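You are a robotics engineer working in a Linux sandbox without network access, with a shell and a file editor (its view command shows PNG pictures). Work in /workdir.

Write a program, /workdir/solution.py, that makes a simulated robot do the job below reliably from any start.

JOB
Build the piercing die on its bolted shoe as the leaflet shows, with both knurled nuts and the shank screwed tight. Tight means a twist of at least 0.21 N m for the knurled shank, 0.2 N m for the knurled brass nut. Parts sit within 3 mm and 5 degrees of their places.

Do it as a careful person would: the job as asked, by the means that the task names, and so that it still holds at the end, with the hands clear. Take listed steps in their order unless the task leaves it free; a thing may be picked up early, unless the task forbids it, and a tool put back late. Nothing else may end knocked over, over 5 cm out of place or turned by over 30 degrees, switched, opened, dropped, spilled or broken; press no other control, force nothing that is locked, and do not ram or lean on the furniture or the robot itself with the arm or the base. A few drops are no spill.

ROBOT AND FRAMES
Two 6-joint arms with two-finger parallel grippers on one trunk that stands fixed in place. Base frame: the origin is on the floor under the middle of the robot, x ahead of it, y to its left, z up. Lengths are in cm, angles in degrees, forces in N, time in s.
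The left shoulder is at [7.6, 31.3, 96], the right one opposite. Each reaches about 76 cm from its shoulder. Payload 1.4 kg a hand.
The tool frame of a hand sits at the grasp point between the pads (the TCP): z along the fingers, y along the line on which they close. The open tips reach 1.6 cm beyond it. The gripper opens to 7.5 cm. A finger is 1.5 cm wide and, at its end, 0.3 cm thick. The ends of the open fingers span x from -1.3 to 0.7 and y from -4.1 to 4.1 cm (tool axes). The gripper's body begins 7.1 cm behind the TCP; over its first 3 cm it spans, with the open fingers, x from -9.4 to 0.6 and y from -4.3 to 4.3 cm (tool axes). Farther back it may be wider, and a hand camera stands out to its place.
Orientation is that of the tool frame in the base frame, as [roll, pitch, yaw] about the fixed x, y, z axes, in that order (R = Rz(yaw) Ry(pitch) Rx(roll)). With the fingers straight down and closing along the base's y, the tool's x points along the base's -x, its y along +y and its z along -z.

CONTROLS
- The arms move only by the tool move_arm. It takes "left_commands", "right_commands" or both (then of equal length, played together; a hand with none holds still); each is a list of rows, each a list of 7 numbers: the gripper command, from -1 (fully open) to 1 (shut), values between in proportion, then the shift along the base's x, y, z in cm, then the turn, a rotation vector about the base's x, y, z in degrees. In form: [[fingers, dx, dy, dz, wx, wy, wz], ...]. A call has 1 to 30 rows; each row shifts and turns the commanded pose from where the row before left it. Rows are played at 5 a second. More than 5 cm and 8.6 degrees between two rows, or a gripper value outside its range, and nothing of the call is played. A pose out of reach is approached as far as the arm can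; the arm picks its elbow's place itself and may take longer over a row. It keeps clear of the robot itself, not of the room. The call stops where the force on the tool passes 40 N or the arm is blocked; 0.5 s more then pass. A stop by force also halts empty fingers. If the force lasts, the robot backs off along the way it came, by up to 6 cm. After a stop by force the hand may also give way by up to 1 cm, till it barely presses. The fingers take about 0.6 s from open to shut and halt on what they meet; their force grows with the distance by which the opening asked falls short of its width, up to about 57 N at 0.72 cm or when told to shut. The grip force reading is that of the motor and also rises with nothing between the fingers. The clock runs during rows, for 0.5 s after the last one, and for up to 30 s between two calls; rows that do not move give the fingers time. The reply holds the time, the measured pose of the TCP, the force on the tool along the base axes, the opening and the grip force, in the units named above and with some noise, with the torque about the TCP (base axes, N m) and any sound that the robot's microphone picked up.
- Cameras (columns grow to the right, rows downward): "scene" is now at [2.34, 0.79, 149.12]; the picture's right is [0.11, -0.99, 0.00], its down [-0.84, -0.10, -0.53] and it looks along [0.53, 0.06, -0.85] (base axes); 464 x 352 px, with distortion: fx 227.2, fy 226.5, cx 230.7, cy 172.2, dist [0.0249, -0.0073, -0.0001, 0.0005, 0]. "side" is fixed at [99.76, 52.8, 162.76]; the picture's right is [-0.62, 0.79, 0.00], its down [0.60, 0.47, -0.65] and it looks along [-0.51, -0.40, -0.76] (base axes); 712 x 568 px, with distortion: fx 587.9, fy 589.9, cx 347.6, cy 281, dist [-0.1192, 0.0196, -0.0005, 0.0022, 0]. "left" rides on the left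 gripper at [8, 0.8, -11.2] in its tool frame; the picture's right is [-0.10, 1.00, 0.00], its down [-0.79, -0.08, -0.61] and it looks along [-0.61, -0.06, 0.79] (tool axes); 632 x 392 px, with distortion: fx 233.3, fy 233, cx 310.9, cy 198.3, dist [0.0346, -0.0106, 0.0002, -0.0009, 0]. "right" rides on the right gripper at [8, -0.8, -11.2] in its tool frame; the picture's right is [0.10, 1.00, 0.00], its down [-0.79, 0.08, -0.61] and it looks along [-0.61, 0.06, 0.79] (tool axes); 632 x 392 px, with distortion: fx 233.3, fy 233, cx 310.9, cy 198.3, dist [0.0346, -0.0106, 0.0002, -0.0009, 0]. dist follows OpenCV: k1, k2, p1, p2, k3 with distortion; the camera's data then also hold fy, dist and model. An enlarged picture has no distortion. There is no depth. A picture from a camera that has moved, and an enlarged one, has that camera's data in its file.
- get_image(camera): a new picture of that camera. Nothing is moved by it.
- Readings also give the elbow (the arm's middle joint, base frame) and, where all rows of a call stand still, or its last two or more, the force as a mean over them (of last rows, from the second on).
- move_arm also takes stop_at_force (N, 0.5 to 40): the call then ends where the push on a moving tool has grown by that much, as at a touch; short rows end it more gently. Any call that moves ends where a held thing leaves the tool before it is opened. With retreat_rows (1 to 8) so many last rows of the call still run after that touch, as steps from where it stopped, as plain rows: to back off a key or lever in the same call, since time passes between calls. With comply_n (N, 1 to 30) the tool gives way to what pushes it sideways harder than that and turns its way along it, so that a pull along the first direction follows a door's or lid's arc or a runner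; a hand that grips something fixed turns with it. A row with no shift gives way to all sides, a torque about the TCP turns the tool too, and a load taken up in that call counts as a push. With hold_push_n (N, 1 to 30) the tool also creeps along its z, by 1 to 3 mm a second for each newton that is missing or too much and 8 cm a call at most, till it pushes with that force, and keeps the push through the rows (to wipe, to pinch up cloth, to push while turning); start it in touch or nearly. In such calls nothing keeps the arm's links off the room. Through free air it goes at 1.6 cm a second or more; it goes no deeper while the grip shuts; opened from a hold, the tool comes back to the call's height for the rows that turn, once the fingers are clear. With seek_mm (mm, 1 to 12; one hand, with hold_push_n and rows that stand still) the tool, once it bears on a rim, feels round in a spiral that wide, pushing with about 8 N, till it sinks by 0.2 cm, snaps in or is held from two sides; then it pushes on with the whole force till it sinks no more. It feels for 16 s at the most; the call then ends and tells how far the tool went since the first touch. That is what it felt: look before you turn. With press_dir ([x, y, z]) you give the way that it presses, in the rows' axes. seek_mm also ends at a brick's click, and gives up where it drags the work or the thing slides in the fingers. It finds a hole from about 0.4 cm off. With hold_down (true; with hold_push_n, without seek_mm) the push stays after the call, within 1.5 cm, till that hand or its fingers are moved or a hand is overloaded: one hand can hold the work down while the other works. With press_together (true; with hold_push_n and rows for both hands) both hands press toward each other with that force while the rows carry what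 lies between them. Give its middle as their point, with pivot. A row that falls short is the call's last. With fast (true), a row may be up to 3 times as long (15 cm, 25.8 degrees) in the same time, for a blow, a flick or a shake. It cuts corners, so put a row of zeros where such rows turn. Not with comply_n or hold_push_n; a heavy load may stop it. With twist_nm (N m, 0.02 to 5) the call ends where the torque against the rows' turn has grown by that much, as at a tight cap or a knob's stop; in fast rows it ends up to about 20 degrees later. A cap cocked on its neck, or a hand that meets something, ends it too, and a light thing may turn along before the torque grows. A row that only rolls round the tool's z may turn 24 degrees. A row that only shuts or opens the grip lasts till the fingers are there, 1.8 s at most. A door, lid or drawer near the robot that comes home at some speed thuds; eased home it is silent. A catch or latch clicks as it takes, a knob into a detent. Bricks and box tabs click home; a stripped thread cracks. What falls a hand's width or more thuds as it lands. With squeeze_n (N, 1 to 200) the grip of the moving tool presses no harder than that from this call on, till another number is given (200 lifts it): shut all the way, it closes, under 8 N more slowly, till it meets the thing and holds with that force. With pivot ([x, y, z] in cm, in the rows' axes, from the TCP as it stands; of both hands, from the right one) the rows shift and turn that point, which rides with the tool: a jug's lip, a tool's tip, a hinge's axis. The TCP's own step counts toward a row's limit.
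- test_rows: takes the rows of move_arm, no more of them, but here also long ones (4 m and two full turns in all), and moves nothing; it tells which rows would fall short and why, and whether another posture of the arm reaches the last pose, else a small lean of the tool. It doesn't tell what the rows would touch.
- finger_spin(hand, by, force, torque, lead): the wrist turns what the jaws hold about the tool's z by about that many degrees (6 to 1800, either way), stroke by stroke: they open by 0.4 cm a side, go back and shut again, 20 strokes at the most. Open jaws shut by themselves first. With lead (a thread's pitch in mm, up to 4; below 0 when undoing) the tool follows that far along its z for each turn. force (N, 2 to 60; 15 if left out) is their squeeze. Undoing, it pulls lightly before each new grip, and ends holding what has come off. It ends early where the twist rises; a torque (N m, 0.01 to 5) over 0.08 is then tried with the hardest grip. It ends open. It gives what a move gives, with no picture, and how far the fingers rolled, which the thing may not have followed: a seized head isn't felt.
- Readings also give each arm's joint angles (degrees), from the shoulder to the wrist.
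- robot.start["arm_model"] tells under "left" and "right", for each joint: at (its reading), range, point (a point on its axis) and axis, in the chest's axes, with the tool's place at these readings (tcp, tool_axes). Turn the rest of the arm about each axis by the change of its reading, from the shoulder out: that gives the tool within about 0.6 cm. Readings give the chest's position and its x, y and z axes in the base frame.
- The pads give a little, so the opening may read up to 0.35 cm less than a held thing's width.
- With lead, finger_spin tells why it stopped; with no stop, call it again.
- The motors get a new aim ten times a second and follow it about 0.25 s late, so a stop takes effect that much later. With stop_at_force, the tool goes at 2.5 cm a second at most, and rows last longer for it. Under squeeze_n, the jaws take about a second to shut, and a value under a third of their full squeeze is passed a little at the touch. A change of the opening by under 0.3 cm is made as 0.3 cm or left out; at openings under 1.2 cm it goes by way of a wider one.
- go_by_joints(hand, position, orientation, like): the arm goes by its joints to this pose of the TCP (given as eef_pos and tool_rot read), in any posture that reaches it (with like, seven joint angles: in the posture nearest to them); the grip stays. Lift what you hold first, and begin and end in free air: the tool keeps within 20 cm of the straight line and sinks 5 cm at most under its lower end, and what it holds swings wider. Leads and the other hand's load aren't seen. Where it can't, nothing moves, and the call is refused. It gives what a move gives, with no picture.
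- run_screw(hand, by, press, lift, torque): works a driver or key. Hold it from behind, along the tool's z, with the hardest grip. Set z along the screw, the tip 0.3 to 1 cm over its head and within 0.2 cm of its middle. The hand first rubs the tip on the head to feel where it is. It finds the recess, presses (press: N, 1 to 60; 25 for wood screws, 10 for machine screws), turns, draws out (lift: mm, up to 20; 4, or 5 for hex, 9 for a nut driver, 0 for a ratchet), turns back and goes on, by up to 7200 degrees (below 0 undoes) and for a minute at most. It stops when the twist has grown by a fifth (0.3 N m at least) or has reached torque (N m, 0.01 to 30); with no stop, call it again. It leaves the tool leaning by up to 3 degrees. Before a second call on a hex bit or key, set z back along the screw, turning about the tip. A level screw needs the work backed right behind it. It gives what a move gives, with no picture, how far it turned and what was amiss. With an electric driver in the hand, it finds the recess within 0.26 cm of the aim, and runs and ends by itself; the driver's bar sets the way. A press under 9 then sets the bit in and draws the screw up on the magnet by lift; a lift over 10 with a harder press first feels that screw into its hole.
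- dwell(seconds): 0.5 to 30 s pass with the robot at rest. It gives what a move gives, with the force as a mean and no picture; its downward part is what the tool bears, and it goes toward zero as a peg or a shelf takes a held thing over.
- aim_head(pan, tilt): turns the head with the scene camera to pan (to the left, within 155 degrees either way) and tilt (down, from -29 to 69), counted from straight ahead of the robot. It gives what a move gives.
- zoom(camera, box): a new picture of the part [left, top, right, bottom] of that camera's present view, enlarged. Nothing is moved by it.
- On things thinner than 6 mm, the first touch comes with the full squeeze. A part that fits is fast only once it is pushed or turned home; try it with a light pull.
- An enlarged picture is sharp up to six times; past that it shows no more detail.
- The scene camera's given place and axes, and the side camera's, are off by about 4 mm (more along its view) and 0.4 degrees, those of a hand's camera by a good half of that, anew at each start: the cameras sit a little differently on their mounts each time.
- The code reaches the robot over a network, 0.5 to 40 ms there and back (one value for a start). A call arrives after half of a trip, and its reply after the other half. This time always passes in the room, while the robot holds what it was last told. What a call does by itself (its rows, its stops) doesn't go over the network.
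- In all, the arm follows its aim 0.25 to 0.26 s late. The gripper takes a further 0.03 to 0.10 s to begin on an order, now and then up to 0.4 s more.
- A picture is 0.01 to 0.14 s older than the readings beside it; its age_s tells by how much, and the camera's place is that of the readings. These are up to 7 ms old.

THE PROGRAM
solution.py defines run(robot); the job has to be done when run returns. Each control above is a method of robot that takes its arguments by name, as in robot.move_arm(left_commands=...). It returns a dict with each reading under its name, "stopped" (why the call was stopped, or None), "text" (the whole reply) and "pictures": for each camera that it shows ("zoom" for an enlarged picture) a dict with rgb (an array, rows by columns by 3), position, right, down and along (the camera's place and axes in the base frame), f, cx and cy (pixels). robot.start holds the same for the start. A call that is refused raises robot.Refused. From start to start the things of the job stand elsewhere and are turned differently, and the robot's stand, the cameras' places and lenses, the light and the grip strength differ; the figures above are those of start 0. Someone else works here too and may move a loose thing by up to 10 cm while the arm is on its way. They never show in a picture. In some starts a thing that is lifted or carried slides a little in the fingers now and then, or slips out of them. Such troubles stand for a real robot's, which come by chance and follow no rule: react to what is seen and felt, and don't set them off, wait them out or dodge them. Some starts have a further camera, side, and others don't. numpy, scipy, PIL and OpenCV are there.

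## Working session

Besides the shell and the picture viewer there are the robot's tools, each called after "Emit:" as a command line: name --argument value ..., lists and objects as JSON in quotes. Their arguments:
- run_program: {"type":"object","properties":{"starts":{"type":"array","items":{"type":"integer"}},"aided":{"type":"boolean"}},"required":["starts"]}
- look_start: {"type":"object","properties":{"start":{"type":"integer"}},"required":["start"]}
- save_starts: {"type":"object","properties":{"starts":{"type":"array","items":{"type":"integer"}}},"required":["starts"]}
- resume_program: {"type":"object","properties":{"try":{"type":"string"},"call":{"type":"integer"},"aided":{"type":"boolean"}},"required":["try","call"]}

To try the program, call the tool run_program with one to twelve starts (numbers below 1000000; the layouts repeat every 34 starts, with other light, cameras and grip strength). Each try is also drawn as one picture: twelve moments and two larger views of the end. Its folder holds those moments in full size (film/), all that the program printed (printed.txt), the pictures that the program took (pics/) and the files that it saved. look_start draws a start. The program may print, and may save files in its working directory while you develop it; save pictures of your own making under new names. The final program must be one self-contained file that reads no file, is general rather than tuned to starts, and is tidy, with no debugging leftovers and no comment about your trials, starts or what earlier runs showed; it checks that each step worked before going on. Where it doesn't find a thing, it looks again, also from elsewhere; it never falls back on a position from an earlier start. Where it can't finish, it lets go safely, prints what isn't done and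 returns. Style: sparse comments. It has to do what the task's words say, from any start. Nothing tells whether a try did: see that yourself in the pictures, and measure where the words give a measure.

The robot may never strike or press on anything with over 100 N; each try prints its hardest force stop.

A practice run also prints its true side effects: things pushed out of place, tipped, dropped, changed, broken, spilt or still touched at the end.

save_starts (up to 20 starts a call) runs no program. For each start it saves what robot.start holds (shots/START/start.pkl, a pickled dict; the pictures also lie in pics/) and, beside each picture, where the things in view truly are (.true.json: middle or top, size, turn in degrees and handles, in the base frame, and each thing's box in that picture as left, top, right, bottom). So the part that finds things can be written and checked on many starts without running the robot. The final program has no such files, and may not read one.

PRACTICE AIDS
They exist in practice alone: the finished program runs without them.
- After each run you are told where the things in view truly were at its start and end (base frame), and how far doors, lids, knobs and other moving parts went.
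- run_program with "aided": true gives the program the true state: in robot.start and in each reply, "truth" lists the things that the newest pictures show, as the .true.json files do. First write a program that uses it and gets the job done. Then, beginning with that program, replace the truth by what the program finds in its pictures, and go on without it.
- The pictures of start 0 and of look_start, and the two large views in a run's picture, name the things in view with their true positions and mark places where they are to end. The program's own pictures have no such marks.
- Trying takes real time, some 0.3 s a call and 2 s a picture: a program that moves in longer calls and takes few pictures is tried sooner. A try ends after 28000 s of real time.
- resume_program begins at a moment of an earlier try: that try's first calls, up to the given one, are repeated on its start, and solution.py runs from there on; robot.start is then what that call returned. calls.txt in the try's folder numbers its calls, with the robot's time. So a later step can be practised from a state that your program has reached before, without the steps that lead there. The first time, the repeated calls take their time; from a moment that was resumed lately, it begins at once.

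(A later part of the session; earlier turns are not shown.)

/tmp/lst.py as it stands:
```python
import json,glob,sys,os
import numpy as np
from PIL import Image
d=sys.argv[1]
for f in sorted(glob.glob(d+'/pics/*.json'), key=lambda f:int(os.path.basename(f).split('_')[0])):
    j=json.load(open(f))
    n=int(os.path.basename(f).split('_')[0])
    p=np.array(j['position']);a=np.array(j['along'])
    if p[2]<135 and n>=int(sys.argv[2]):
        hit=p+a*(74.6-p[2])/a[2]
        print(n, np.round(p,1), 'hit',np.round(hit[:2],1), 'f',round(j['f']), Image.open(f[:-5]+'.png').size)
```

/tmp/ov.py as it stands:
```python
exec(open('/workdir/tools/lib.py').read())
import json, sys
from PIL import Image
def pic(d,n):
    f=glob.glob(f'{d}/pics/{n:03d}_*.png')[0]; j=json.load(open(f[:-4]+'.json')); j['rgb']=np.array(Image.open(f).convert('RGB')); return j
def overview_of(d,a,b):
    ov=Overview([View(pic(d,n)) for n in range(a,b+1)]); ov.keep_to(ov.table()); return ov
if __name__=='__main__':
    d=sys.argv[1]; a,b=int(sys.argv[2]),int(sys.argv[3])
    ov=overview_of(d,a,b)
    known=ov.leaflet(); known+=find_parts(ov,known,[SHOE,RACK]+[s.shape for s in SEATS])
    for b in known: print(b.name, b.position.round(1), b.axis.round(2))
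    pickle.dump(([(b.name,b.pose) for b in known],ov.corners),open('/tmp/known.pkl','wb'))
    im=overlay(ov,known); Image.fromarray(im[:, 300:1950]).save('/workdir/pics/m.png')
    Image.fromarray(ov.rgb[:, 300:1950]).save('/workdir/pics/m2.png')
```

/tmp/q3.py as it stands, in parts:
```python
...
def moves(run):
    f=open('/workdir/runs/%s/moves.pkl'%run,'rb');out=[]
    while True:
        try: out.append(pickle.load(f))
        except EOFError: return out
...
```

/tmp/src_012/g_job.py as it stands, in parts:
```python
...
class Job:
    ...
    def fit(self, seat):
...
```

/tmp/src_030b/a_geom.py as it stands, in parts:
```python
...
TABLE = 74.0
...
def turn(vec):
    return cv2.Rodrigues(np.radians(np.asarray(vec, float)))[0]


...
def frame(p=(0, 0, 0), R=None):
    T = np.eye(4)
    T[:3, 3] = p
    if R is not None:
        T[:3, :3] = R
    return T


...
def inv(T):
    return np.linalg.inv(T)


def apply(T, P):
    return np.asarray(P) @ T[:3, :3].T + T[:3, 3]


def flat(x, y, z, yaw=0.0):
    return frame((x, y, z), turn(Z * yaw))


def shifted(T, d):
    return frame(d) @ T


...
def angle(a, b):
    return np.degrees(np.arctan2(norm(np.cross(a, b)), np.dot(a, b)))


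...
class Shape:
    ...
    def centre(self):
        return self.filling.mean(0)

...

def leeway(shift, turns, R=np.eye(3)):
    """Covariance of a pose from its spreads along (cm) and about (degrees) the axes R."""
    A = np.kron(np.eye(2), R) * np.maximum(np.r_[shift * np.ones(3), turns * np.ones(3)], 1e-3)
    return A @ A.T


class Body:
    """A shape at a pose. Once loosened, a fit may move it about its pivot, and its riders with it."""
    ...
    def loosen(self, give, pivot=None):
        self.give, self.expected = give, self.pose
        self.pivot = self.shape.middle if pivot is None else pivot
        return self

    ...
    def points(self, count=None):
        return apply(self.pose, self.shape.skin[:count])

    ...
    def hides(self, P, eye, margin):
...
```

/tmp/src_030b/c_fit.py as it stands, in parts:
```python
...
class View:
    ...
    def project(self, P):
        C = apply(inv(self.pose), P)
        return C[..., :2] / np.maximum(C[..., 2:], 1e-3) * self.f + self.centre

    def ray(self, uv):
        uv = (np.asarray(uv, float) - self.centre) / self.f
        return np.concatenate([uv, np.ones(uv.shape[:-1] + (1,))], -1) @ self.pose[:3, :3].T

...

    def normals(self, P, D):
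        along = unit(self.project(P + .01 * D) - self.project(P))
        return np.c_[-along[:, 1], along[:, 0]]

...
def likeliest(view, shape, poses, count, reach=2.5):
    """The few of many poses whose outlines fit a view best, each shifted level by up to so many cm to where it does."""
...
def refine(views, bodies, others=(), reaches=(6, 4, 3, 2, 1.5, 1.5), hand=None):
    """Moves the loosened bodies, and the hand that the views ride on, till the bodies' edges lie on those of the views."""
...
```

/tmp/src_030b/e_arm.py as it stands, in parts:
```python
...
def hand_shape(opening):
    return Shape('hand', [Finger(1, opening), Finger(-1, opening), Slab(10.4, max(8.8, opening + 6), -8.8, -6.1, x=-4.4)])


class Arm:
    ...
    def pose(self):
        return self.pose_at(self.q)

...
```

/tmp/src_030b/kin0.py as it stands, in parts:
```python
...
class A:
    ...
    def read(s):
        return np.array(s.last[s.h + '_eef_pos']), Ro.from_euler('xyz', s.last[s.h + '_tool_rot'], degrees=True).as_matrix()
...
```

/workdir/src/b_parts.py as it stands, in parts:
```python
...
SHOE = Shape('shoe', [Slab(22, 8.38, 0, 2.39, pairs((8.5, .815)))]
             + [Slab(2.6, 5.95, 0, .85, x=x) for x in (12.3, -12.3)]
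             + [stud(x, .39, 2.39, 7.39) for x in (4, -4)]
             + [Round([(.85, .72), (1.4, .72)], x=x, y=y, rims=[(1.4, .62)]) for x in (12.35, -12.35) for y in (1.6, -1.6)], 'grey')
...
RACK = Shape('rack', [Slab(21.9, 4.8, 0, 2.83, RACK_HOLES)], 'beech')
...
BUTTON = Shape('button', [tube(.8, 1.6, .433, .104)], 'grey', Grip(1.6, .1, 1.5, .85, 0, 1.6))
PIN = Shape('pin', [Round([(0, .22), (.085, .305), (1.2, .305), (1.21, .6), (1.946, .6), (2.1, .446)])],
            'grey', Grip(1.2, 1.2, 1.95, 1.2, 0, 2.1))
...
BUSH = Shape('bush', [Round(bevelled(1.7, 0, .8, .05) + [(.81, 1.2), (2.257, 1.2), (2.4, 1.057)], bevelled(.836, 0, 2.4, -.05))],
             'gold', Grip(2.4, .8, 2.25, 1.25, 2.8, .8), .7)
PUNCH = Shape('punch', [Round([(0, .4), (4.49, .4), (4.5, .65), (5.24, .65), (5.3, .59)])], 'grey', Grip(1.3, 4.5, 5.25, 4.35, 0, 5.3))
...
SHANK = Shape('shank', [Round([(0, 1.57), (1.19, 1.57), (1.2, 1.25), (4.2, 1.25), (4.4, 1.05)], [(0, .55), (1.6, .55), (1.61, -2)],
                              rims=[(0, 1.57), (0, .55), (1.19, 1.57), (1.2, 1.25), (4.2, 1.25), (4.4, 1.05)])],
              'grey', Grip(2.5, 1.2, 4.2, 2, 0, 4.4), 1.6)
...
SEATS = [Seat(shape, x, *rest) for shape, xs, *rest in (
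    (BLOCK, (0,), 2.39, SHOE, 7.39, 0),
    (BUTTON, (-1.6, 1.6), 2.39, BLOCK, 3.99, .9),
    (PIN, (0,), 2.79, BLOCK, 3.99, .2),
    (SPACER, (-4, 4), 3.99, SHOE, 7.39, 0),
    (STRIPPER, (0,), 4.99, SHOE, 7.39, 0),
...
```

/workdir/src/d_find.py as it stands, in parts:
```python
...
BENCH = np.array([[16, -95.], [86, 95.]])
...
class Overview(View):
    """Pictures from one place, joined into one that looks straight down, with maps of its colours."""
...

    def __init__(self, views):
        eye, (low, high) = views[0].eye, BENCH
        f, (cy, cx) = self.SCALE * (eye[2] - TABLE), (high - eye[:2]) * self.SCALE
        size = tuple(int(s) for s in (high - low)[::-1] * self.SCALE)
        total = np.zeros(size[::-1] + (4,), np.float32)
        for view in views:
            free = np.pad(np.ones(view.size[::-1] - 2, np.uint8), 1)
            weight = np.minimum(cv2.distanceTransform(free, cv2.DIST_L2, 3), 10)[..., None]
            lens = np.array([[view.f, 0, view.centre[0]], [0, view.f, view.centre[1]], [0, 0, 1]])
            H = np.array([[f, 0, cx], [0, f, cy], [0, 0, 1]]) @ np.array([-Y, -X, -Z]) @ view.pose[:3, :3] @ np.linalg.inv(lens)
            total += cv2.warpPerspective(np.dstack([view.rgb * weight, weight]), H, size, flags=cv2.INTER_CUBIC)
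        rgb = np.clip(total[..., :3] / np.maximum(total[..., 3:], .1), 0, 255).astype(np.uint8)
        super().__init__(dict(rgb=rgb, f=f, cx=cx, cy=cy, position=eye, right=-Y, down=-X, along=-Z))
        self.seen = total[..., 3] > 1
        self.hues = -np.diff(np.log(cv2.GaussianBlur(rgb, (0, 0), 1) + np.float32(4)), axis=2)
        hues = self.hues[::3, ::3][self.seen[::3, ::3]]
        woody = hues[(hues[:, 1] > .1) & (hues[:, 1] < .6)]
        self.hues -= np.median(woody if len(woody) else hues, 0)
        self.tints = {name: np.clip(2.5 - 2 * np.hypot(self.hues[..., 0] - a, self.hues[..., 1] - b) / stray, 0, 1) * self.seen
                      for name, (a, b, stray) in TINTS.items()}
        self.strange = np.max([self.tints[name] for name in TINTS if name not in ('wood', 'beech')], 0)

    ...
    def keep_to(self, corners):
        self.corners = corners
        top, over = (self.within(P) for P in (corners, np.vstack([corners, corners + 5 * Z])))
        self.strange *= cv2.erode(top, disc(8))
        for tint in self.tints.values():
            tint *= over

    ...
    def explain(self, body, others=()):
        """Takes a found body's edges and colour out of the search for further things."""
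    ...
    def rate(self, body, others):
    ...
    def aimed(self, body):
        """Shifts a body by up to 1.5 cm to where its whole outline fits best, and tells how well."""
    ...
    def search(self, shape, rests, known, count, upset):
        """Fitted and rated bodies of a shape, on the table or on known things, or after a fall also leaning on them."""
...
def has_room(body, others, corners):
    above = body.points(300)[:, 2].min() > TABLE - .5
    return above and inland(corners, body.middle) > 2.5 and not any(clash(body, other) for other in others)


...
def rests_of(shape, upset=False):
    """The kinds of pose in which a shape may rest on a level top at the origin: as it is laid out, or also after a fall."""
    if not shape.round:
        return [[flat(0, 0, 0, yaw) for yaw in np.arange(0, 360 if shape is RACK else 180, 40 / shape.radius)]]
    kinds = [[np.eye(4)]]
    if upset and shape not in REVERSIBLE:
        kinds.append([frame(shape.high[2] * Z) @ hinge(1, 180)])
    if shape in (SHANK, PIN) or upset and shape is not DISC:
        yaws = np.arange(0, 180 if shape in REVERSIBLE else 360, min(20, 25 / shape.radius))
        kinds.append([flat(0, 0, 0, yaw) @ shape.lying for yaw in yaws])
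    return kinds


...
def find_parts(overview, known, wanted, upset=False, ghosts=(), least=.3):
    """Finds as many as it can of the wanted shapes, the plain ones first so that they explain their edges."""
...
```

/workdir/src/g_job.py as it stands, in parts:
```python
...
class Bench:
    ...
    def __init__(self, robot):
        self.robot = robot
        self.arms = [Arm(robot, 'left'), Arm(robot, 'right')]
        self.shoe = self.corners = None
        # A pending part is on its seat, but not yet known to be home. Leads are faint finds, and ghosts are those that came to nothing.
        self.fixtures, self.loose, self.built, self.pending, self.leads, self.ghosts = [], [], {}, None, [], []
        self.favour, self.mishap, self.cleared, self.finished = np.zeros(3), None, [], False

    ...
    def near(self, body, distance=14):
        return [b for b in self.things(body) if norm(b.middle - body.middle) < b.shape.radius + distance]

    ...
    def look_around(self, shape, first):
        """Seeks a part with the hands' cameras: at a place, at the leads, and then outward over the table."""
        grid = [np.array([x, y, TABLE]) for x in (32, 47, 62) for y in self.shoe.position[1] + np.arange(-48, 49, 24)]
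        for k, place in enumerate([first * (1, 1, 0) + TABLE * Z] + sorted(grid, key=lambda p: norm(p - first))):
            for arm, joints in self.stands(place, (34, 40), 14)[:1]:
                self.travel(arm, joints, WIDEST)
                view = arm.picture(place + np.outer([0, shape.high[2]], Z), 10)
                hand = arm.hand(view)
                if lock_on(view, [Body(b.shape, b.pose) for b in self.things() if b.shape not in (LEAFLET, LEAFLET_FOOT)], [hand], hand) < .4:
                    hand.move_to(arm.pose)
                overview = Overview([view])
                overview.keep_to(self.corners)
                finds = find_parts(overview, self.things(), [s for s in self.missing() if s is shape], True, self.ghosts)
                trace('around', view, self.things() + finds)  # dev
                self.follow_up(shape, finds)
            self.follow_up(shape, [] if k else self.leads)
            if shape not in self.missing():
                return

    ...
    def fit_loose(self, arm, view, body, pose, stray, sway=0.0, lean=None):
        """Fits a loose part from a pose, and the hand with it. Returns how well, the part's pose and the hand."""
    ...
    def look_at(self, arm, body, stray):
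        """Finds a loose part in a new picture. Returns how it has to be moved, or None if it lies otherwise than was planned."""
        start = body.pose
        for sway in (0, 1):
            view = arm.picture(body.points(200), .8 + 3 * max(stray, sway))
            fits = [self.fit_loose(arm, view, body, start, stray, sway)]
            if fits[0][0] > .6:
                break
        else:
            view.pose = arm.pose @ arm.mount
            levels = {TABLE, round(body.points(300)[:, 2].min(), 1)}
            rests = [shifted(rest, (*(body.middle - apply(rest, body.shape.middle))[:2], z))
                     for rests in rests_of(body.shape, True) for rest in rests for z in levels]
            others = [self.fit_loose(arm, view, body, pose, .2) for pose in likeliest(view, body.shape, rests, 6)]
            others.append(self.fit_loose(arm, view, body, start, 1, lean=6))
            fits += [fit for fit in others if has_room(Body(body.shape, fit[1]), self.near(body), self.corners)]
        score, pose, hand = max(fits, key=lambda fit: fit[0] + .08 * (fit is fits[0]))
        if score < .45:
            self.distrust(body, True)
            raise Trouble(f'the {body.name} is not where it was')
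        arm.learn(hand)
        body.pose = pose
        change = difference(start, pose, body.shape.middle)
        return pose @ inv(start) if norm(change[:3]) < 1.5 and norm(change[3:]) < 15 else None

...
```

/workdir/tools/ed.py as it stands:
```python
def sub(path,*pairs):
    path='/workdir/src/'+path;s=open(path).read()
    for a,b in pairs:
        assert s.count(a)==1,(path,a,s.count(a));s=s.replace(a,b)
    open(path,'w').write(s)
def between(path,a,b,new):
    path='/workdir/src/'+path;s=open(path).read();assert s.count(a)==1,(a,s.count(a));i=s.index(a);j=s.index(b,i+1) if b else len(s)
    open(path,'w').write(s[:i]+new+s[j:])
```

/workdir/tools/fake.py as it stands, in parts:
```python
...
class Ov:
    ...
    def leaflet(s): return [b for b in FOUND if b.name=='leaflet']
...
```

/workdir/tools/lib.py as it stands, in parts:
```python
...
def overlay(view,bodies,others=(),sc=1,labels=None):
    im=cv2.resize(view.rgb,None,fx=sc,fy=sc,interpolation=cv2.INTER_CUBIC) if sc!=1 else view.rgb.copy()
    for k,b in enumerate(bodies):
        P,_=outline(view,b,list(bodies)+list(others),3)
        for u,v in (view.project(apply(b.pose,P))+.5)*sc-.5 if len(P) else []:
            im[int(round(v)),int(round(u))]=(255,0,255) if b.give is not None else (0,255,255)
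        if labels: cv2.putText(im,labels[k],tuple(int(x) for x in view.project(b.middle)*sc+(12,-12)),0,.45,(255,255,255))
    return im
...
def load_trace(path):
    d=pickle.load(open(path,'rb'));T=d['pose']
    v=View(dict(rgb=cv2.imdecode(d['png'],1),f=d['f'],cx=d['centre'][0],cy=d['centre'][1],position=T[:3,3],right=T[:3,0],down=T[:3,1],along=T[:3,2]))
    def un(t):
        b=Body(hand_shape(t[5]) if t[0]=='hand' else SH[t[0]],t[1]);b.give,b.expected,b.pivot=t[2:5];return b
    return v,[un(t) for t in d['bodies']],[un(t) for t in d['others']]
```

```bash
cd /workdir; cat > /tmp/c.py <<'E'
exec(open('/workdir/tools/lib.py').read())
np.set_printoptions(precision=3,suppress=True,linewidth=200)
for s in (PIN,PUNCH,SHANK,BUSH,BUTTON):
    corners = s.solids[0].outside - (s.centre[2], 0)
    leans = np.radians(np.arange(-25, 25.1, .5))
    h = (np.outer(np.cos(leans), corners[:, 1]) + np.outer(np.sin(leans), corners[:, 0])).max(1)
    m=[k for k in range(1,len(h)-1) if h[k]<h[k-1] and h[k]<=h[k+1]]
    print(s.name,s.centre,[(np.degrees(leans[k]),h[k].round(3)) for k in m])
    if s is PIN: print(np.c_[np.degrees(leans),h][10:55:3].T)
E
python3 /tmp/c.py; sed -n 205,236p src/a_geom.py; python3 /tmp/lst.py runs/031_start29 0 | head -60
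```

```text
pin [0.    0.    1.402] [(np.float64(0.0), np.float64(0.6))]
[[-20.    -18.5   -17.    -15.5   -14.    -12.5   -11.     -9.5    -8.     -6.5    -5.     -3.5    -2.     -0.5     1.   ]
 [  0.737   0.707   0.677   0.646   0.629   0.627   0.626   0.623   0.621   0.618   0.614   0.611   0.606   0.602   0.609]]
punch [0.    0.    2.976] [(np.float64(-3.0000000000000004), np.float64(0.569))]
shank [-0.     0.     1.992] [(np.float64(6.000000000000001), np.float64(1.478))]
bush [ 0.    -0.     0.877] [(np.float64(18.5), np.float64(1.576))]
button [0.  0.  0.8] [(np.float64(0.0), np.float64(0.8))]
        return np.ones(P.shape[:-1])

    def edges(self, eye, step):
        return [segment(a, b, step) for a, b in self.lines]


class Shape:
    def __init__(self, name, solids, tint=None, grip=None, weight=0.0):
        self.name, self.solids, self.tint, self.grip, self.weight = name, solids, tint, grip, weight
        self.low = np.min([s.low for s in solids], 0)
        self.high = np.max([s.high for s in solids], 0)
        self.middle, self.radius = (self.low + self.high) / 2, norm(self.high - self.low) / 2
        self.round = len(solids) == 1 and isinstance(solids[0], Round)

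    def distance(self, P):
        return np.min([s.distance(P) for s in self.solids], 0)

    @cached_property
    def filling(self):
        axes = (np.linspace(a, b, int((b - a) / .15) + 2) for a, b in zip(self.low, self.high))
        P = np.stack(np.meshgrid(*axes), -1).reshape(-1, 3)
        return P[self.distance(P) < .03]

    @cached_property
    def centre(self):
        return self.filling.mean(0)

    @cached_property
    def skin(self):
        return np.random.default_rng(0).permutation(self.filling[self.distance(self.filling) > -.12])

    @cached_property
0 [ 25.9  29.  109.8] hit [53.4 26.6] f 233 (632, 392)
0 [ 21.3 -41.6 109.8] hit [ 47.6 -39.1] f 233 (632, 392)
2 [  7.3  44.7 111.3] hit [14.2 73. ] f 504 (632, 389)
5 [  7.  -44.3 111.4] hit [ 13.5 -72.5] f 511 (632, 389)
49 [43.7 20.9 98.5] hit [43.3  8.8] f 314 (632, 389)
51 [35.2 15.1 98.7] hit [45.4  7.6] f 384 (632, 389)
54 [34.1  5.1 99. ] hit [46.3  9.6] f 481 (632, 389)
59 [ 49.  -10.5  96. ] hit [42.7 12. ] f 374 (632, 389)
61 [30.4 -6.  96.4] hit [45.4 12.4] f 469 (632, 389)
64 [23.5 12.2 96.3] hit [47.4 10.2] f 544 (632, 389)
69 [21.8  2.3 91. ] hit [32.6  5.3] f 497 (632, 389)
71 [22.5  2.2 89.5] hit [33.2  4.8] f 576 (632, 389)
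82 [46.  20.9 96.7] hit [44.2  4.4] f 338 (632, 389)
84 [45.7 20.1 95.5] hit [44.2  3.7] f 340 (632, 389)
94 [45.7 20.5 91.5] hit [44.2  7.7] f 455 (632, 389)
99 [57.  15.5 90.6] hit [55.6 27.7] f 954 (632, 389)
101 [57.2 14.8 89.3] hit [55.9 25.8] f 1391 (632, 389)
111 [42.6  1.2 93.3] hit [46.9 14.7] f 1391 (632, 389)
112 [42.6  1.2 93.3] hit [46.9 14.7] f 426 (632, 389)
114 [42.8  1.1 92.1] hit [47.  13.6] f 1391 (632, 389)
115 [42.8  1.1 92.1] hit [47.  13.6] f 404 (632, 389)
120 [43.3  1.2 91.3] hit [46.5 13.4] f 1391 (632, 389)
121 [43.3  1.2 91.3] hit [46.5 13.4] f 385 (632, 389)
124 [43.4  1.2 91.8] hit [46.8 13.6] f 1391 (632, 389)
125 [43.4  1.2 91.8] hit [46.8 13.6] f 390 (632, 389)
128 [42.9  1.3 92. ] hit [46.9 13.5] f 1391 (632, 389)
129 [42.9  1.3 92. ] hit [46.9 13.6] f 400 (632, 389)
132 [43.2  1.3 91.4] hit [46.6 13.1] f 1391 (632, 389)
133 [43.2  1.3 91.4] hit [46.6 13.2] f 391 (632, 389)
135 [43.4  1.3 92.1] hit [47.1 13.5] f 1390 (632, 389)
136 [43.4  1.3 92.1] hit [47.1 13.4] f 396 (632, 389)
143 [42.6  1.8 92.2] hit [47.4 13.4] f 1390 (632, 389)
144 [42.6  1.8 92.2] hit [47.4 13.4] f 409 (632, 389)
149 [42.5  1.7 92.2] hit [47.5 13.5] f 1390 (632, 389)
150 [42.5  1.7 92.2] hit [47.5 13.5] f 410 (632, 389)
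155 [42.2  1.4 90.9] hit [46.5 12.5] f 1390 (632, 389)
156 [42.2  1.4 90.9] hit [46.5 12.5] f 389 (632, 389)
158 [42.2  1.5 93.6] hit [47.3 14.3] f 669 (632, 389)
162 [42.1 55.1 91.1] hit [72.6 60.3] f 1029 (632, 389)
164 [42.8 55.4 84.6] hit [59.7 58. ] f 1391 (632, 389)
175 [41.   1.  89.9] hit [50.3 28.4] f 1345 (632, 389)
176 [41.   1.  89.9] hit [50.3 28.4] f 477 (632, 389)
178 [41.5  0.8 88.6] hit [50.4 26. ] f 1395 (632, 389)
179 [41.5  0.8 88.6] hit [50.4 26. ] f 441 (632, 389)
184 [41.4  0.9 87.7] hit [49.4 24.7] f 1393 (632, 389)
185 [41.4  0.9 87.7] hit [49.4 24.7] f 420 (632, 389)
187 [41.4  0.9 88. ] hit [49.7 25. ] f 1391 (632, 389)
188 [41.4  0.9 88. ] hit [49.7 25. ] f 418 (632, 389)
194 [41.   0.9 88.3] hit [50.2 25.5] f 1393 (632, 389)
195 [41.   0.9 88.3] hit [50.2 25.5] f 435 (632, 389)
197 [41.2  0.9 88.4] hit [50.3 25.6] f 1391 (632, 389)
198 [41.2  0.9 88.4] hit [50.3 25.6] f 434 (632, 389)
203 [41.1  0.7 88.6] hit [50.1 26.2] f 486 (632, 389)
207 [48.4  1.1 91.3] hit [36.5 -5.4] f 1062 (632, 389)
208 [48.4  1.1 91.3] hit [36.5 -5.4] f 784 (632, 389)
233 [ 30.3 -12.3 104.9] hit [55.4 12.8] f 626 (632, 389)
235 [ 42.3 -10.9  96.3] hit [73.7  9.2] f 1402 (632, 389)
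236 [ 42.3 -11.   96.3] hit [73.8  9.2] f 1248 (632, 389)
240 [31.2 18.8 95.7] hit [48.8  8. ] f 1140 (632, 389)
241 [31.2 18.8 95.7] hit [48.8  8. ] f 866 (632, 389)
```

```bash
cd /workdir; cat > /tmp/e.py <<'E'
exec(open('/workdir/tools/ed.py').read())
between('a_geom.py','''    @cached_property
    def lying(self):''','''

def leeway(''','''    def leaning(self, lean):
        """The pose in which a turned part is on its side on a level top, top end toward x and lowered by an angle."""
        R = turn(Y * (90 + lean))
        height = ((self.solids[0].outside - (self.centre[2], 0)) @ (-R[2, 2], R[0, 2])).max()
        return frame(Z * height - R @ Z * self.centre[2], R)

    @cached_property
    def lying(self):
        return min(map(self.leaning, np.arange(-25, 25.1, .5)), key=lambda pose: apply(pose, self.centre)[2])
''')
sub('d_find.py',('''        kinds.append([flat(0, 0, 0, yaw) @ shape.lying for yaw in yaws])
''','''        kinds += [[flat(0, 0, 0, yaw) @ rest for yaw in yaws] for rest in [shape.lying] + [shape.leaning(-14)] * (shape is PIN)]
'''),
('''    def __init__(self, views):
        eye, (low, high) = views[0].eye, BENCH''','''    def __init__(self, views, hand=None):
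        eye, (low, high) = views[0].eye, BENCH'''),
('''            free = np.pad(np.ones(view.size[::-1] - 2, np.uint8), 1)
''','''            free = np.pad(1 - view.covered(hand)[1:-1, 1:-1], 1)
'''))
sub('c_fit.py',('''    def normals(self, P, D):''','''    def covered(self, body):
        """A mask of what a body close to the camera covers, with a margin."""
        if not body:
            return np.zeros(self.size[::-1], np.uint8)
        uv = np.stack(np.meshgrid(*(np.linspace(0, side, side // 6) for side in self.size)), -1)
        hidden = body.hides(self.eye + 30 * self.ray(uv).reshape(-1, 3), self.eye, .3).reshape(uv.shape[:2])
        return cv2.resize(hidden.astype(np.uint8), tuple(int(side) for side in self.size))

    def normals(self, P, D):'''))
sub('g_job.py',('overview = Overview([view])','overview = Overview([view], hand)'))
E
python3 /tmp/e.py; cat > /tmp/c.py <<'E'
exec(open('/workdir/tools/lib.py').read())
from PIL import Image
np.set_printoptions(precision=3,suppress=True,linewidth=200)
for s in (PIN,PUNCH,SHANK,BUSH,BUTTON): print(s.name,s.lying[:3,2],s.lying[:3,3])
print(PIN.leaning(-14), apply(PIN.leaning(-14),PIN.skin)[:,2].min())
ims=[]
known,corners=pickle.load(open('/tmp/known_29.pkl','rb'))
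for p in ['runs/031_start29/tr/0207_around.pkl','runs/031_start29/tr/0239_around.pkl']+sorted(glob.glob('runs/031_start27/tr/*around.pkl'))[:2]:
    v,bodies,_=load_trace(p)
    print(p,[b.name for b in bodies][-3:])
    for side,y in (('l',.8),('r',-.8)): pass
    ims.append(v.rgb)
Image.fromarray(np.vstack([np.hstack(ims[:2]),np.hstack(ims[2:4])])).save('pics/m.png')
E
python3 /tmp/c.py; ls runs/031_start29/pics | head -70 | tr '\n' ' '; grep -n "def crosses" -A25 src/a_geom.py
```

```text
pin [1. 0. 0.] [-1.402  0.     0.6  ]
punch [0.999 0.    0.052] [-2.971  0.     0.414]
shank [ 0.995  0.    -0.105] [-1.981  0.     1.686]
bush [ 0.948  0.    -0.317] [-0.831  0.     1.854]
button [1. 0. 0.] [-0.8  0.   0.8]
[[ 0.242  0.     0.97  -1.36 ]
 [ 0.     1.     0.     0.   ]
 [-0.97   0.     0.242  0.289]
 [ 0.     0.     0.     1.   ]] 0.012096094779983468
runs/031_start29/tr/0207_around.pkl ['bush', 'shank', 'pin']
runs/031_start29/tr/0239_around.pkl ['bush', 'shank', 'pin']
runs/031_start27/tr/0260_around.pkl ['button', 'pin', 'shank']
runs/031_start27/tr/0282_around.pkl ['button', 'pin', 'shank']
000_left.json 000_left.png 000_right.json 000_right.png 000_scene.json 000_scene.png 000_side.json 000_side.png 002_zoom.json 002_zoom.png 005_zoom.json 005_zoom.png 007_scene.json 007_scene.png 008_zoom.json 008_zoom.png 009_zoom.json 009_zoom.png 010_zoom.json 010_zoom.png 011_zoom.json 011_zoom.png 012_zoom.json 012_zoom.png 013_zoom.json 013_zoom.png 014_zoom.json 014_zoom.png 015_zoom.json 015_zoom.png 016_zoom.json 016_zoom.png 017_zoom.json 017_zoom.png 018_zoom.json 018_zoom.png 019_zoom.json 019_zoom.png 020_zoom.json 020_zoom.png 021_zoom.json 021_zoom.png 022_zoom.json 022_zoom.png 023_zoom.json 023_zoom.png 024_zoom.json 024_zoom.png 027_scene.json 027_scene.png 028_zoom.json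 028_zoom.png 029_zoom.json 029_zoom.png 030_zoom.json 030_zoom.png 031_zoom.json 031_zoom.png 032_zoom.json 032_zoom.png 033_zoom.json 033_zoom.png 034_zoom.json 034_zoom.png 035_zoom.json 035_zoom.png 036_zoom.json 036_zoom.png 037_zoom.json 037_zoom.png 163:def crosses(solid, A, B, margin, samples=24):
164-    """Which of the lines from the points A to the point B pass through a solid."""
165-    D = B - A
166-    D = np.where(np.abs(D) < 1e-9, 1e-9, D)
167-    t0, t1 = (solid.low - max(margin, 0) - A) / D, (solid.high + max(margin, 0) - A) / D
168-    near, far = np.maximum(np.minimum(t0, t1).max(1), 0), np.minimum(np.maximum(t0, t1).min(1), 1)
169-    hit = far > near
170-    if hit.any():
171-        t = near[hit, None] + (far - near)[hit, None] * ((np.arange(samples) + .5) / samples) ** 1.5
172-        hit[hit] = solid.distance(A[hit, None] + t[..., None] * D[hit, None]).min(1) < margin
173-    return hit
174-
175-
176-class Finger:
177-    """One finger in the tool frame: a wedge whose inner face lies half the opening from the middle."""
178-
179-    def __init__(self, side, opening):
180-        self.side, self.half = side, opening / 2
181-        ys = side * self.half, side * (self.half + 3.2)
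182-        self.low, self.high = np.array([-9.6, min(ys), -7.3]), np.array([.65, max(ys), 1.6])
183-
184-    @staticmethod
185-    def back(z):
186-        return np.interp(z, (-5.6, -4.2, 1.6), (-9.6, -5.9, -.6))
187-
188-    @staticmethod
```

```bash
cd /workdir; cat > /tmp/c.py <<'E'
__name__='x'
exec(open('/tmp/ov.py').read())
np.set_printoptions(precision=2,suppress=True,linewidth=200)
ims=[]
for st,p,side in [(29,'runs/031_start29/tr/0207_around.pkl',-1),(29,'runs/031_start29/tr/0239_around.pkl',-1)]+[(27,p,-1) for p in sorted(glob.glob('runs/031_start27/tr/*around.pkl'))[:2]]:
    known,corners=pickle.load(open(f'/tmp/known_{st}.pkl','rb'))
    v,bodies,_=load_trace(p)
    run=p.split('/tr/')[0]
    # the hand from a later look trace
    n=int(p.split('/')[-1][:4]); q=[x for x in sorted(glob.glob(run+'/tr/*_look.pkl')) if int(x.split('/')[-1][:4])>n][0]
    v2,_,oth=load_trace(q)
    mv=[m for m in (lambda f:iter(lambda: (pickle.load(f) if f.peek(1) else None),None))(open(run+'/moves.pkl','rb'))]
    j=json.load(open(sorted(glob.glob(f'{run}/pics/{n:03d}_*.json')+glob.glob(f'{run}/pics/{n+1:03d}_*.json')+glob.glob(f'{run}/pics/000_right.json'))[-1]))
    mount=inv(oth[0].pose)@v2.pose
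    # zoom views are turned: use the mount's place and the full view's axes
    print(p,mount[:3,3])
    hand=Body(hand_shape(7.5),v.pose@inv(mount))
    t=time.time();m=v.covered(hand);print('mask',time.time()-t,m.mean())
    im=v.rgb.copy();im[m>0]=im[m>0]//2+np.uint8([120,0,0]);ims.append(im)
    for h in (None,hand):
        ov=Overview([v],h);ov.keep_to(corners);print(' with' if h else ' without')
        find_parts(ov,bodies[:-1],[bodies[-1].shape],True)
Image.fromarray(np.vstack([np.hstack(ims[:2]),np.hstack(ims[2:4])])).save('pics/m.png')
E
python3 /tmp/c.py; grep -n "def picture" -A22 src/e_arm.py
```

```text
runs/031_start29/tr/0207_around.pkl [  8.55  -0.89 -11.54]
mask 0.004812002182006836 0.019507988675929844
 without
  found pin 0.54 [57.4  -3.66 74.6 ] [-0.32  0.95  0.  ]
 with
  found pin 0.38 [40.56 -4.75 74.  ] [-0.  0.  1.]
runs/031_start29/tr/0239_around.pkl [  7.97   0.71 -11.14]
mask 0.004595041275024414 0.025418144544596663
 without
  found pin 0.52 [43.94 -2.1  76.28] [-0.7   0.52  0.49]
 with
  found pin 0.35 [40.44 -3.87 76.1 ] [ 0.  0. -1.]
runs/031_start27/tr/0260_around.pkl [  7.94  -0.71 -11.11]
mask 0.0036449432373046875 0.05444420943021704
 without
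  found shank 0.58 [ 68.81 -39.04  75.69] [ 0.79 -0.61 -0.1 ]
 with
  found shank 0.58 [ 68.81 -39.04  75.69] [ 0.79 -0.61 -0.1 ]
runs/031_start27/tr/0282_around.pkl [  7.94  -0.71 -11.11]
mask 0.005898237228393555 0.04024437864046077
 without
  found shank 0.43 [ 69.72 -51.81  75.69] [-0.74  0.67 -0.1 ]
 with
158:    def picture(self, points, margin):
159-        """An enlarged view that takes in some points and a margin (cm) around them."""
160-        points = apply(inv(self.pose), points)
161-        uv, pad = self.lens.project(points), margin * self.lens.f / norm(points - self.lens.eye)[:, None]
162-        low, high = (np.clip(v, 0, self.lens.size) for v in ((uv - pad).min(0), (uv + pad).max(0)))
163-        size = self.lens.size * np.clip(((high - low) / self.lens.size).max(), 1 / 6, .9)
164-        corner = np.clip((low + high - size) / 2, 0, self.lens.size - size)
165-        view = View(self.robot.zoom(camera=self.name, box=np.r_[corner, corner + size].round(1).tolist())['pictures']['zoom'])
166-        view.pose = self.pose @ self.mount
167-        return view
168-
169-    def find_fingers(self):
170-        """Measures where the camera sits, from the outline of the open fingers."""
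171-        view = self.picture(apply(self.pose, FINGER_RIMS.solids[0].lines.reshape(-1, 3)), .6)
172-        fingers = Body(FINGER_RIMS, self.pose).loosen(leeway(.25, 0))
173-        if lock_on(view, [fingers]) < .55:
174-            return False
175-        refine([view], [fingers], (), (2, 1.5))
176-        self.lens.pose = self.mount = shifted(self.mount, -apply(inv(self.pose), fingers.position))
177-        return True
178-
179-    # ------------------------------------------------------------ moving
180-
```

```bash
cd /workdir; cat > /tmp/c2.py <<'E'
__name__='x'
exec(open('/tmp/ov.py').read())
np.set_printoptions(precision=2,suppress=True,linewidth=200)
for d,a,b in (('runs/031_start29',8,24),('runs/031_start97',8,24)):
    while not os.path.exists(f'{d}/pics/{b:03d}_zoom.png'): b-=1
    ov=overview_of(d,a,b)
    _n=note; note=lambda *a:None
    known=ov.leaflet(); known+=find_parts(ov,known,[SHOE,RACK]+[s.shape for s in SEATS if s.shape is not PIN])
    note=_n;t=time.time()
    find_parts(ov,known,[PIN,PIN,PIN],False,(),.15);print(time.time()-t)
E
python3 /tmp/c2.py
```

```text
  found pin 0.28 [40.38 -4.36 74.  ] [-0.  0.  1.]
  found pin 0.25 [41.24 -4.93 74.6 ] [-0.07  1.   -0.  ]
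  found pin 0.22 [43.44 13.14 76.36] [-0.  0.  1.]
4.263920545578003
  found pin 0.34 [41.29 -4.16 74.  ] [-0. -0.  1.]
  found pin 0.33 [41.91 -2.76 74.6 ] [-0.19 -0.98  0.  ]
  found pin 0.21 [44.82 12.68 76.96] [-0.05  1.    0.  ]
3.3010075092315674
```

View /workdir/pics/m.png

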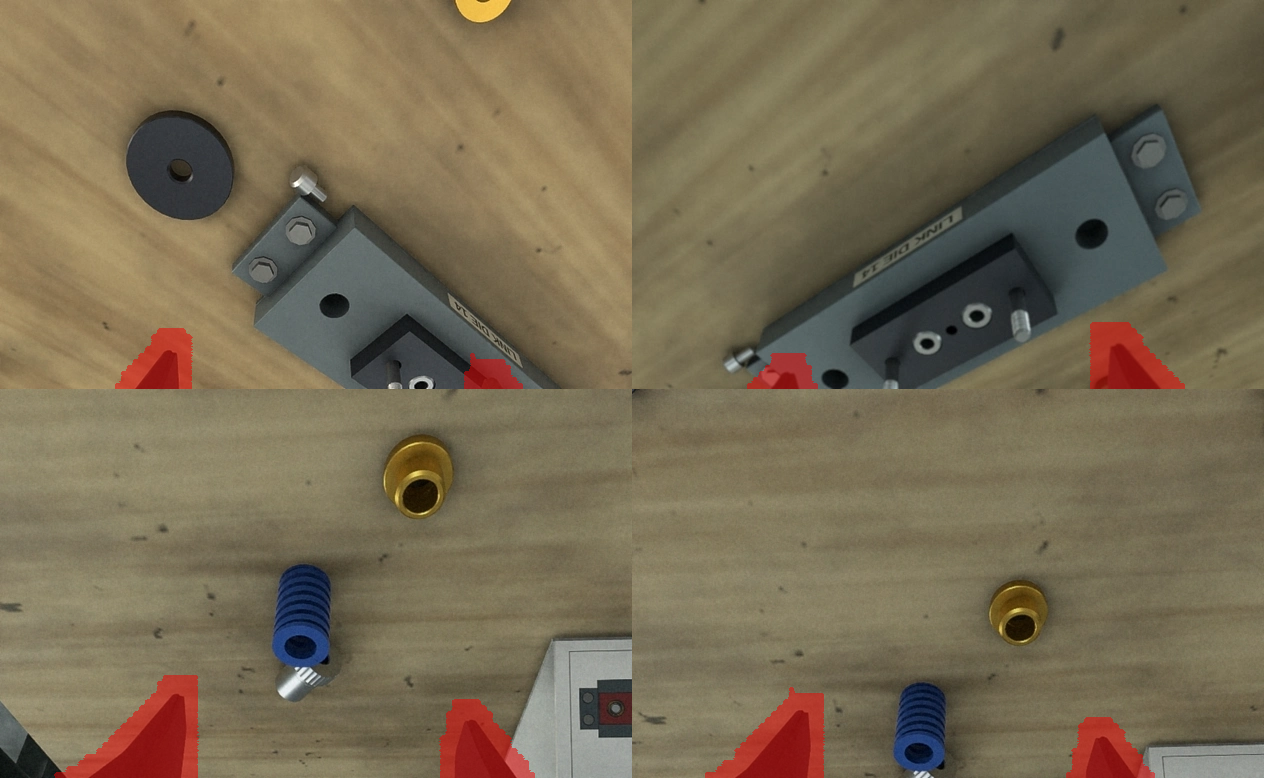

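```bash
cd /workdir; cat > /tmp/c.py <<'E'
__name__='x'
exec(open('/tmp/ov.py').read())
np.set_printoptions(precision=2,suppress=True,linewidth=200)
known,corners=pickle.load(open('/tmp/known_29.pkl','rb'))
v,bodies,_=load_trace('runs/031_start29/tr/0207_around.pkl')
v2,(true,),oth=load_trace('runs/031_start29/tr/0253_look.pkl')
print(true.middle,true.axis, true.points()[:,2].min())
ov=Overview([v],Body(hand_shape(7.5),v.pose@inv(inv(oth[0].pose)@v2.pose)));ov.keep_to(corners)
known=bodies[:-1]
for b in known: ov.explain(b,known)
ims=[]
for rests in rests_of(PIN,True):
    hits=sorted(ov.search(PIN,rests,known,5,True),key=lambda h:-h[0])
    print(len(rests),[('%.2f'%s,b.middle,b.axis) for s,b in hits[:2]])
b=Body(PIN,true.pose);print(ov.rate(b,known),ov.aimed(b),ov.rate(b,known),b.middle,has_room(b,known,corners))
refine([ov],[b.loosen(leeway((.5,.5,0),(0,0,8)))],known,(4,3,2,1.5));print(ov.rate(b,known),b.middle,b.axis,has_room(b,known,corners))
u,w=ov.project(b.middle).astype(int)
im=overlay(ov,[b]+known,sc=1)[w-50:w+50,u-50:u+50]
g=(ov.tints['grey'][w-50:w+50,u-50:u+50,None]*np.ones(3)*255).astype(np.uint8)
Image.fromarray(cv2.resize(np.hstack([ov.rgb[w-50:w+50,u-50:u+50],im,g]),None,fx=4,fy=4)).save('pics/m.png')
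E
python3 /tmp/c.py
```

```text
[40.8  -4.04 74.47] [-0.08 -0.96  0.26] 73.94060888679692
1 [('0.38', array([40.56, -4.75, 75.05]), array([-0.,  0.,  1.])), ('0.37', array([40.53, -4.77, 75.05]), array([-0.,  0.,  1.]))]
1 [('0.22', array([40.65, -4.93, 75.05]), array([-0.,  0., -1.])), ('0.21', array([40.9 , -4.5 , 75.05]), array([-0.,  0., -1.]))]
20 [('0.27', array([40.72, -4.09, 74.6 ]), array([-0.19, -0.98,  0.  ])), ('0.25', array([40.67,  9.55, 76.96]), array([-0.97,  0.24,  0.  ]))]
20 [('0.37', array([40.63,  8.92, 76.91]), array([ 0.97, -0.  ,  0.24])), ('0.34', array([40.65,  8.42, 76.91]), array([ 0.96, -0.13,  0.24]))]
0.31480319203556173 0.18584512174129486 0.4107461257066622 [40.97 -3.95 74.47] True
0.37704226444962624 [40.91 -3.98 74.47] [-0.06 -0.96  0.26] True
```

View /workdir/pics/m.png

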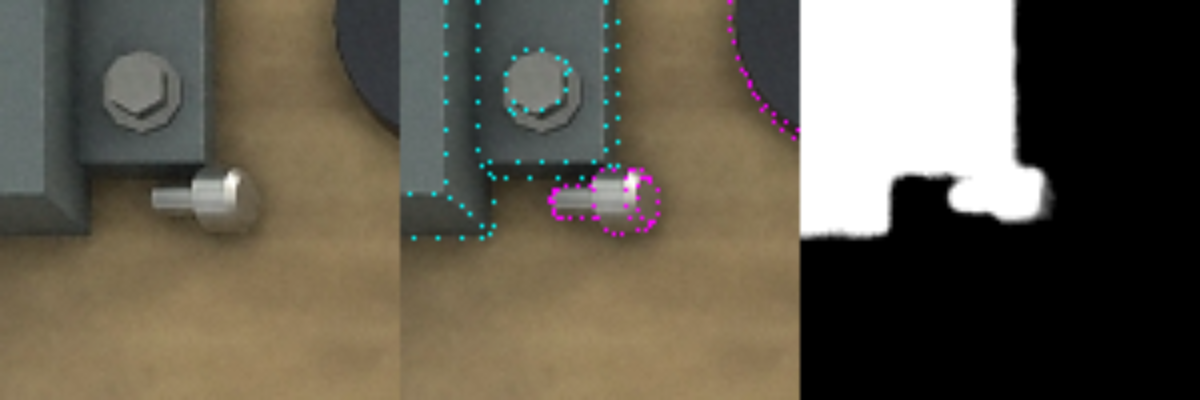

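```bash
cd /workdir; cat > /tmp/e.py <<'E'
exec(open('/workdir/tools/ed.py').read())
sub('g_job.py',('''            others = [self.fit_loose(arm, view, body, pose, .2) for pose in likeliest(view, body.shape, rests, 6)]
            others.append(self.fit_loose(arm, view, body, start, 1, lean=6))
            fits += [fit for fit in others if has_room(Body(body.shape, fit[1]), self.near(body), self.corners)]
''','''            roomy = lambda pose: has_room(Body(body.shape, pose), self.near(body), self.corners)
            rests = sorted(likeliest(view, body.shape, rests, 30), key=roomy, reverse=True)
            others = [self.fit_loose(arm, view, body, pose, .2) for pose in rests[:6]] + [self.fit_loose(arm, view, body, start, 1, lean=6)]
            fits += [fit for fit in others if roomy(fit[1])]
'''))
E
python3 /tmp/e.py; cat > /tmp/c.py <<'E'
exec(open('/workdir/tools/lib.py').read())
np.set_printoptions(precision=2,suppress=True,linewidth=200)
known,corners=pickle.load(open('/tmp/known_29.pkl','rb'))
class A:
    def __init__(s,v,h): s.v=v;s.h=h;s.pose=h.expected;s.mount=inv(h.pose)@v.pose
    def picture(s,*a): s.v.pose=s.pose@s.mount;return s.v
    def hand(s,v):
        b=Body(s.h.shape,s.pose,[v]);return b.loosen(s.h.give,np.zeros(3))
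    def learn(s,h): pass
for p in sys.argv[1:]:
    v,(b,),oth=load_trace(p)
    job=Job.__new__(Job);job.corners=corners;job.shoe=[o for o in oth if o.shape is SHOE][0];job.built={};job.pending=None;job.fixtures=[];job.ghosts=[]
    body=Body(b.shape,b.expected);job.loose=[o for o in oth[1:] if o.shape is not SHOE]+[body]
    print(p,body.middle,body.axis);t=time.time()
    try: job.look_at(A(v,oth[0]),body,.6);print('  ->',body.middle,body.axis,time.time()-t)
    except Trouble as e: print(e)
E
python3 /tmp/c.py runs/031_start29/tr/0184_look.pkl runs/031_start29/tr/0249_look.pkl runs/031_start97/tr/0152_look.pkl | cut -c1-100
```

```text
runs/031_start29/tr/0184_look.pkl [40.56 -4.43 75.05] [ 0. -0.  1.]
  look pin 0.23 body [ 0.65  0.4   0.   -0.   -0.   -0.  ] hand [-2.1  -1.27 -0.15 -0.08  0.23 -0.01
  look pin 0.16 body [ 0.38  0.24 -0.   -0.    0.    0.  ] hand [-2.29 -1.41  0.77  0.06  0.21 -0.01
  look pin 0.36 body [-0.   -0.   -0.    0.69 -0.38 -1.89] hand [ 0.14  0.04  0.26 -0.09  0.03  0.26
  look pin 0.27 body [ 0.01  0.02 -0.    1.27  0.74  2.74] hand [-0.23 -0.58  0.15 -0.24 -0.08 -0.39
  look pin 0.23 body [-0.01 -0.01 -0.   -0.   -0.   -1.03] hand [0.26 0.19 0.68 0.04 0.04 0.14]
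  look pin 0.25 body [ 0.07 -0.04 -0.    0.01 -0.01  0.  ] hand [-2.05  1.02  0.37 -0.3   0.46  0.1 
  look pin 0.26 body [-0.   -0.01 -0.    0.   -0.01  0.49] hand [ 0.07  0.16  0.49  0.03  0.17 -0.07
  look pin 0.23 body [ 0.01  0.    0.    0.28  0.18 -0.69] hand [-0.15 -0.08 -0.35 -0.05 -0.01  0.1 
  look pin 0.44 body [ 1.27  0.73  0.3  -2.98  5.73 -0.03] hand [-1.47 -0.83 -0.59  0.01 -0.04  0.02
the pin is not where it was
runs/031_start29/tr/0249_look.pkl [40.96 -3.92 74.6 ] [-0.19 -0.98 -0.  ]
  look pin 0.34 body [ 0.02  0.01 -0.   -0.01  0.    9.06] hand [-0.08 -0.04  0.81  0.18 -0.   -0.25
  look pin 0.36 body [ 0.   -0.01 -0.   -0.01  0.    8.85] hand [-0.02  0.06  0.48  0.69 -0.03 -0.42
  look pin 0.32 body [ 0.   -0.   -0.    0.24 -0.27 -1.11] hand [-0.03  0.11  0.02 -0.    0.05  0.17
  look pin 0.64 body [ 0.    0.   -0.   -1.01  1.3   4.34] hand [-0.08 -0.04  0.1   0.14 -0.17 -0.65
  look pin 0.36 body [ 0.    0.    0.    0.59 -0.57  2.17] hand [-0.   -0.   -0.01 -0.09  0.09 -0.33
  look pin 0.38 body [ 0.    0.   -0.   -0.32 -0.5  -1.81] hand [-0.1  -0.1   0.27  0.02  0.1   0.27
  look pin 0.27 body [ 0.01  0.01 -0.    0.    0.   -1.11] hand [-0.18 -0.17  0.6  -0.08 -0.1   0.16
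  look pin 0.31 body [-0.01 -0.    0.   -0.    0.01  0.28] hand [ 0.21  0.13 -0.79  0.06 -0.26 -0.04
  look pin 0.64 body [ -0.02  -0.07  -0.07 -14.17   1.75   5.97] hand [ 0.02  0.08  0.14  0.56 -0.07
  -> [40.86 -4.25 74.54] [-0.1  -0.96  0.26] 2.506359577178955
runs/031_start97/tr/0152_look.pkl [41.7  -3.79 74.6 ] [-0.18 -0.98  0.  ]
  look pin 0.33 body [-0.05 -0.03 -0.   -0.01  0.    8.39] hand [ 0.17  0.09  0.4   0.32 -0.07 -0.23
  look pin 0.34 body [ 0.    0.01 -0.   -0.    0.    8.35] hand [-0.   -0.06  0.73  0.07 -0.02 -0.4 
  look pin 0.32 body [ 0.02  0.03  0.   -0.04 -1.22  0.17] hand [-0.74 -0.83 -0.16 -0.24  0.4  -0.03
  look pin 0.27 body [-0.    0.02  0.    0.27  0.02 -1.07] hand [ 0.01 -0.49 -0.15 -0.19 -0.01  0.15
  look pin 0.57 body [ 0.    0.   -0.   -1.16  1.42  4.71] hand [-0.12 -0.05  0.08  0.16 -0.18 -0.7 
  look pin 0.23 body [ 0.   -0.   -0.   -0.14  0.76 -0.45] hand [-0.08  0.04  0.13  0.03 -0.09  0.07
  look pin 0.24 body [ 0.01  0.   -0.    0.    0.   -1.53] hand [-0.19 -0.14  0.63 -0.07 -0.07  0.22
  look pin 0.31 body [-0.   -0.    0.01 -0.55 -0.34 -2.28] hand [ 0.14  0.09 -0.65  0.11  0.03  0.34
  look pin 0.41 body [ 0.06  0.03 -0.28 -9.11  1.31  3.51] hand [-0.07 -0.03  0.59  0.34 -0.04 -0.04
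  -> [41.48 -4.07 74.54] [-0.1  -0.96  0.26] 2.6775660514831543
```

```bash
cd /workdir; cat >> /tmp/c.py <<'E'
from PIL import Image
v,(b,),oth=load_trace(sys.argv[1]);v2,(true,),_=load_trace('runs/031_start29/tr/0253_look.pkl')
h=oth[0];mount=inv(h.pose)@v.pose;arm=A(v,h);v.pose=arm.pose@mount
Image.fromarray(overlay(v,[true]+oth[1:])).save('pics/m.png')
r=job.fit_loose(arm,v,body,true.pose,.3);print(r[0])
v.pose=arm.pose@mount
rests=[shifted(rest,(*(true.middle-apply(rest,PIN.middle))[:2],TABLE)) for rests in rests_of(PIN,True) for rest in rests]
for T in likeliest(v,PIN,rests,14): B=Body(PIN,T);print(B.middle,B.axis,has_room(B,job.near(body),corners))
E
python3 /tmp/c.py runs/031_start29/tr/0184_look.pkl | tail -16
```

```text
  look pin 0.50 body [ 0.01 -0.    0.    0.12  0.    0.09] hand [-0.1   0.02 -0.1  -0.01  0.01 -0.01]
0.49574624265278244
[42.9  -2.95 75.05] [0. 0. 1.] False
[42.81 -3.   75.05] [ 0.  0. -1.] False
[42.24 -3.46 74.54] [0.77 0.58 0.24] False
[42.2  -3.29 74.54] [0.92 0.31 0.24] False
[41.05 -4.09 74.54] [ 0.13 -0.96  0.24] True
[42.28 -3.31 74.54] [-0.89 -0.39  0.24] False
[41.66 -4.66 74.54] [-0.82  0.51  0.24] True
[42.42 -3.55 74.54] [0.55 0.8  0.24] False
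[40.04 -3.46 74.6 ] [ 0.99 -0.14  0.  ] True
[40.04 -3.59 74.6 ] [1. 0. 0.] True
[42.24 -3.14 74.54] [-0.94  0.22  0.24] False
[42.17 -3.12 74.54] [0.97 0.   0.24] False
[42.41 -3.43 74.54] [-0.72 -0.65  0.24] False
[42.23 -3.46 74.6 ] [0.8 0.6 0. ] False
```

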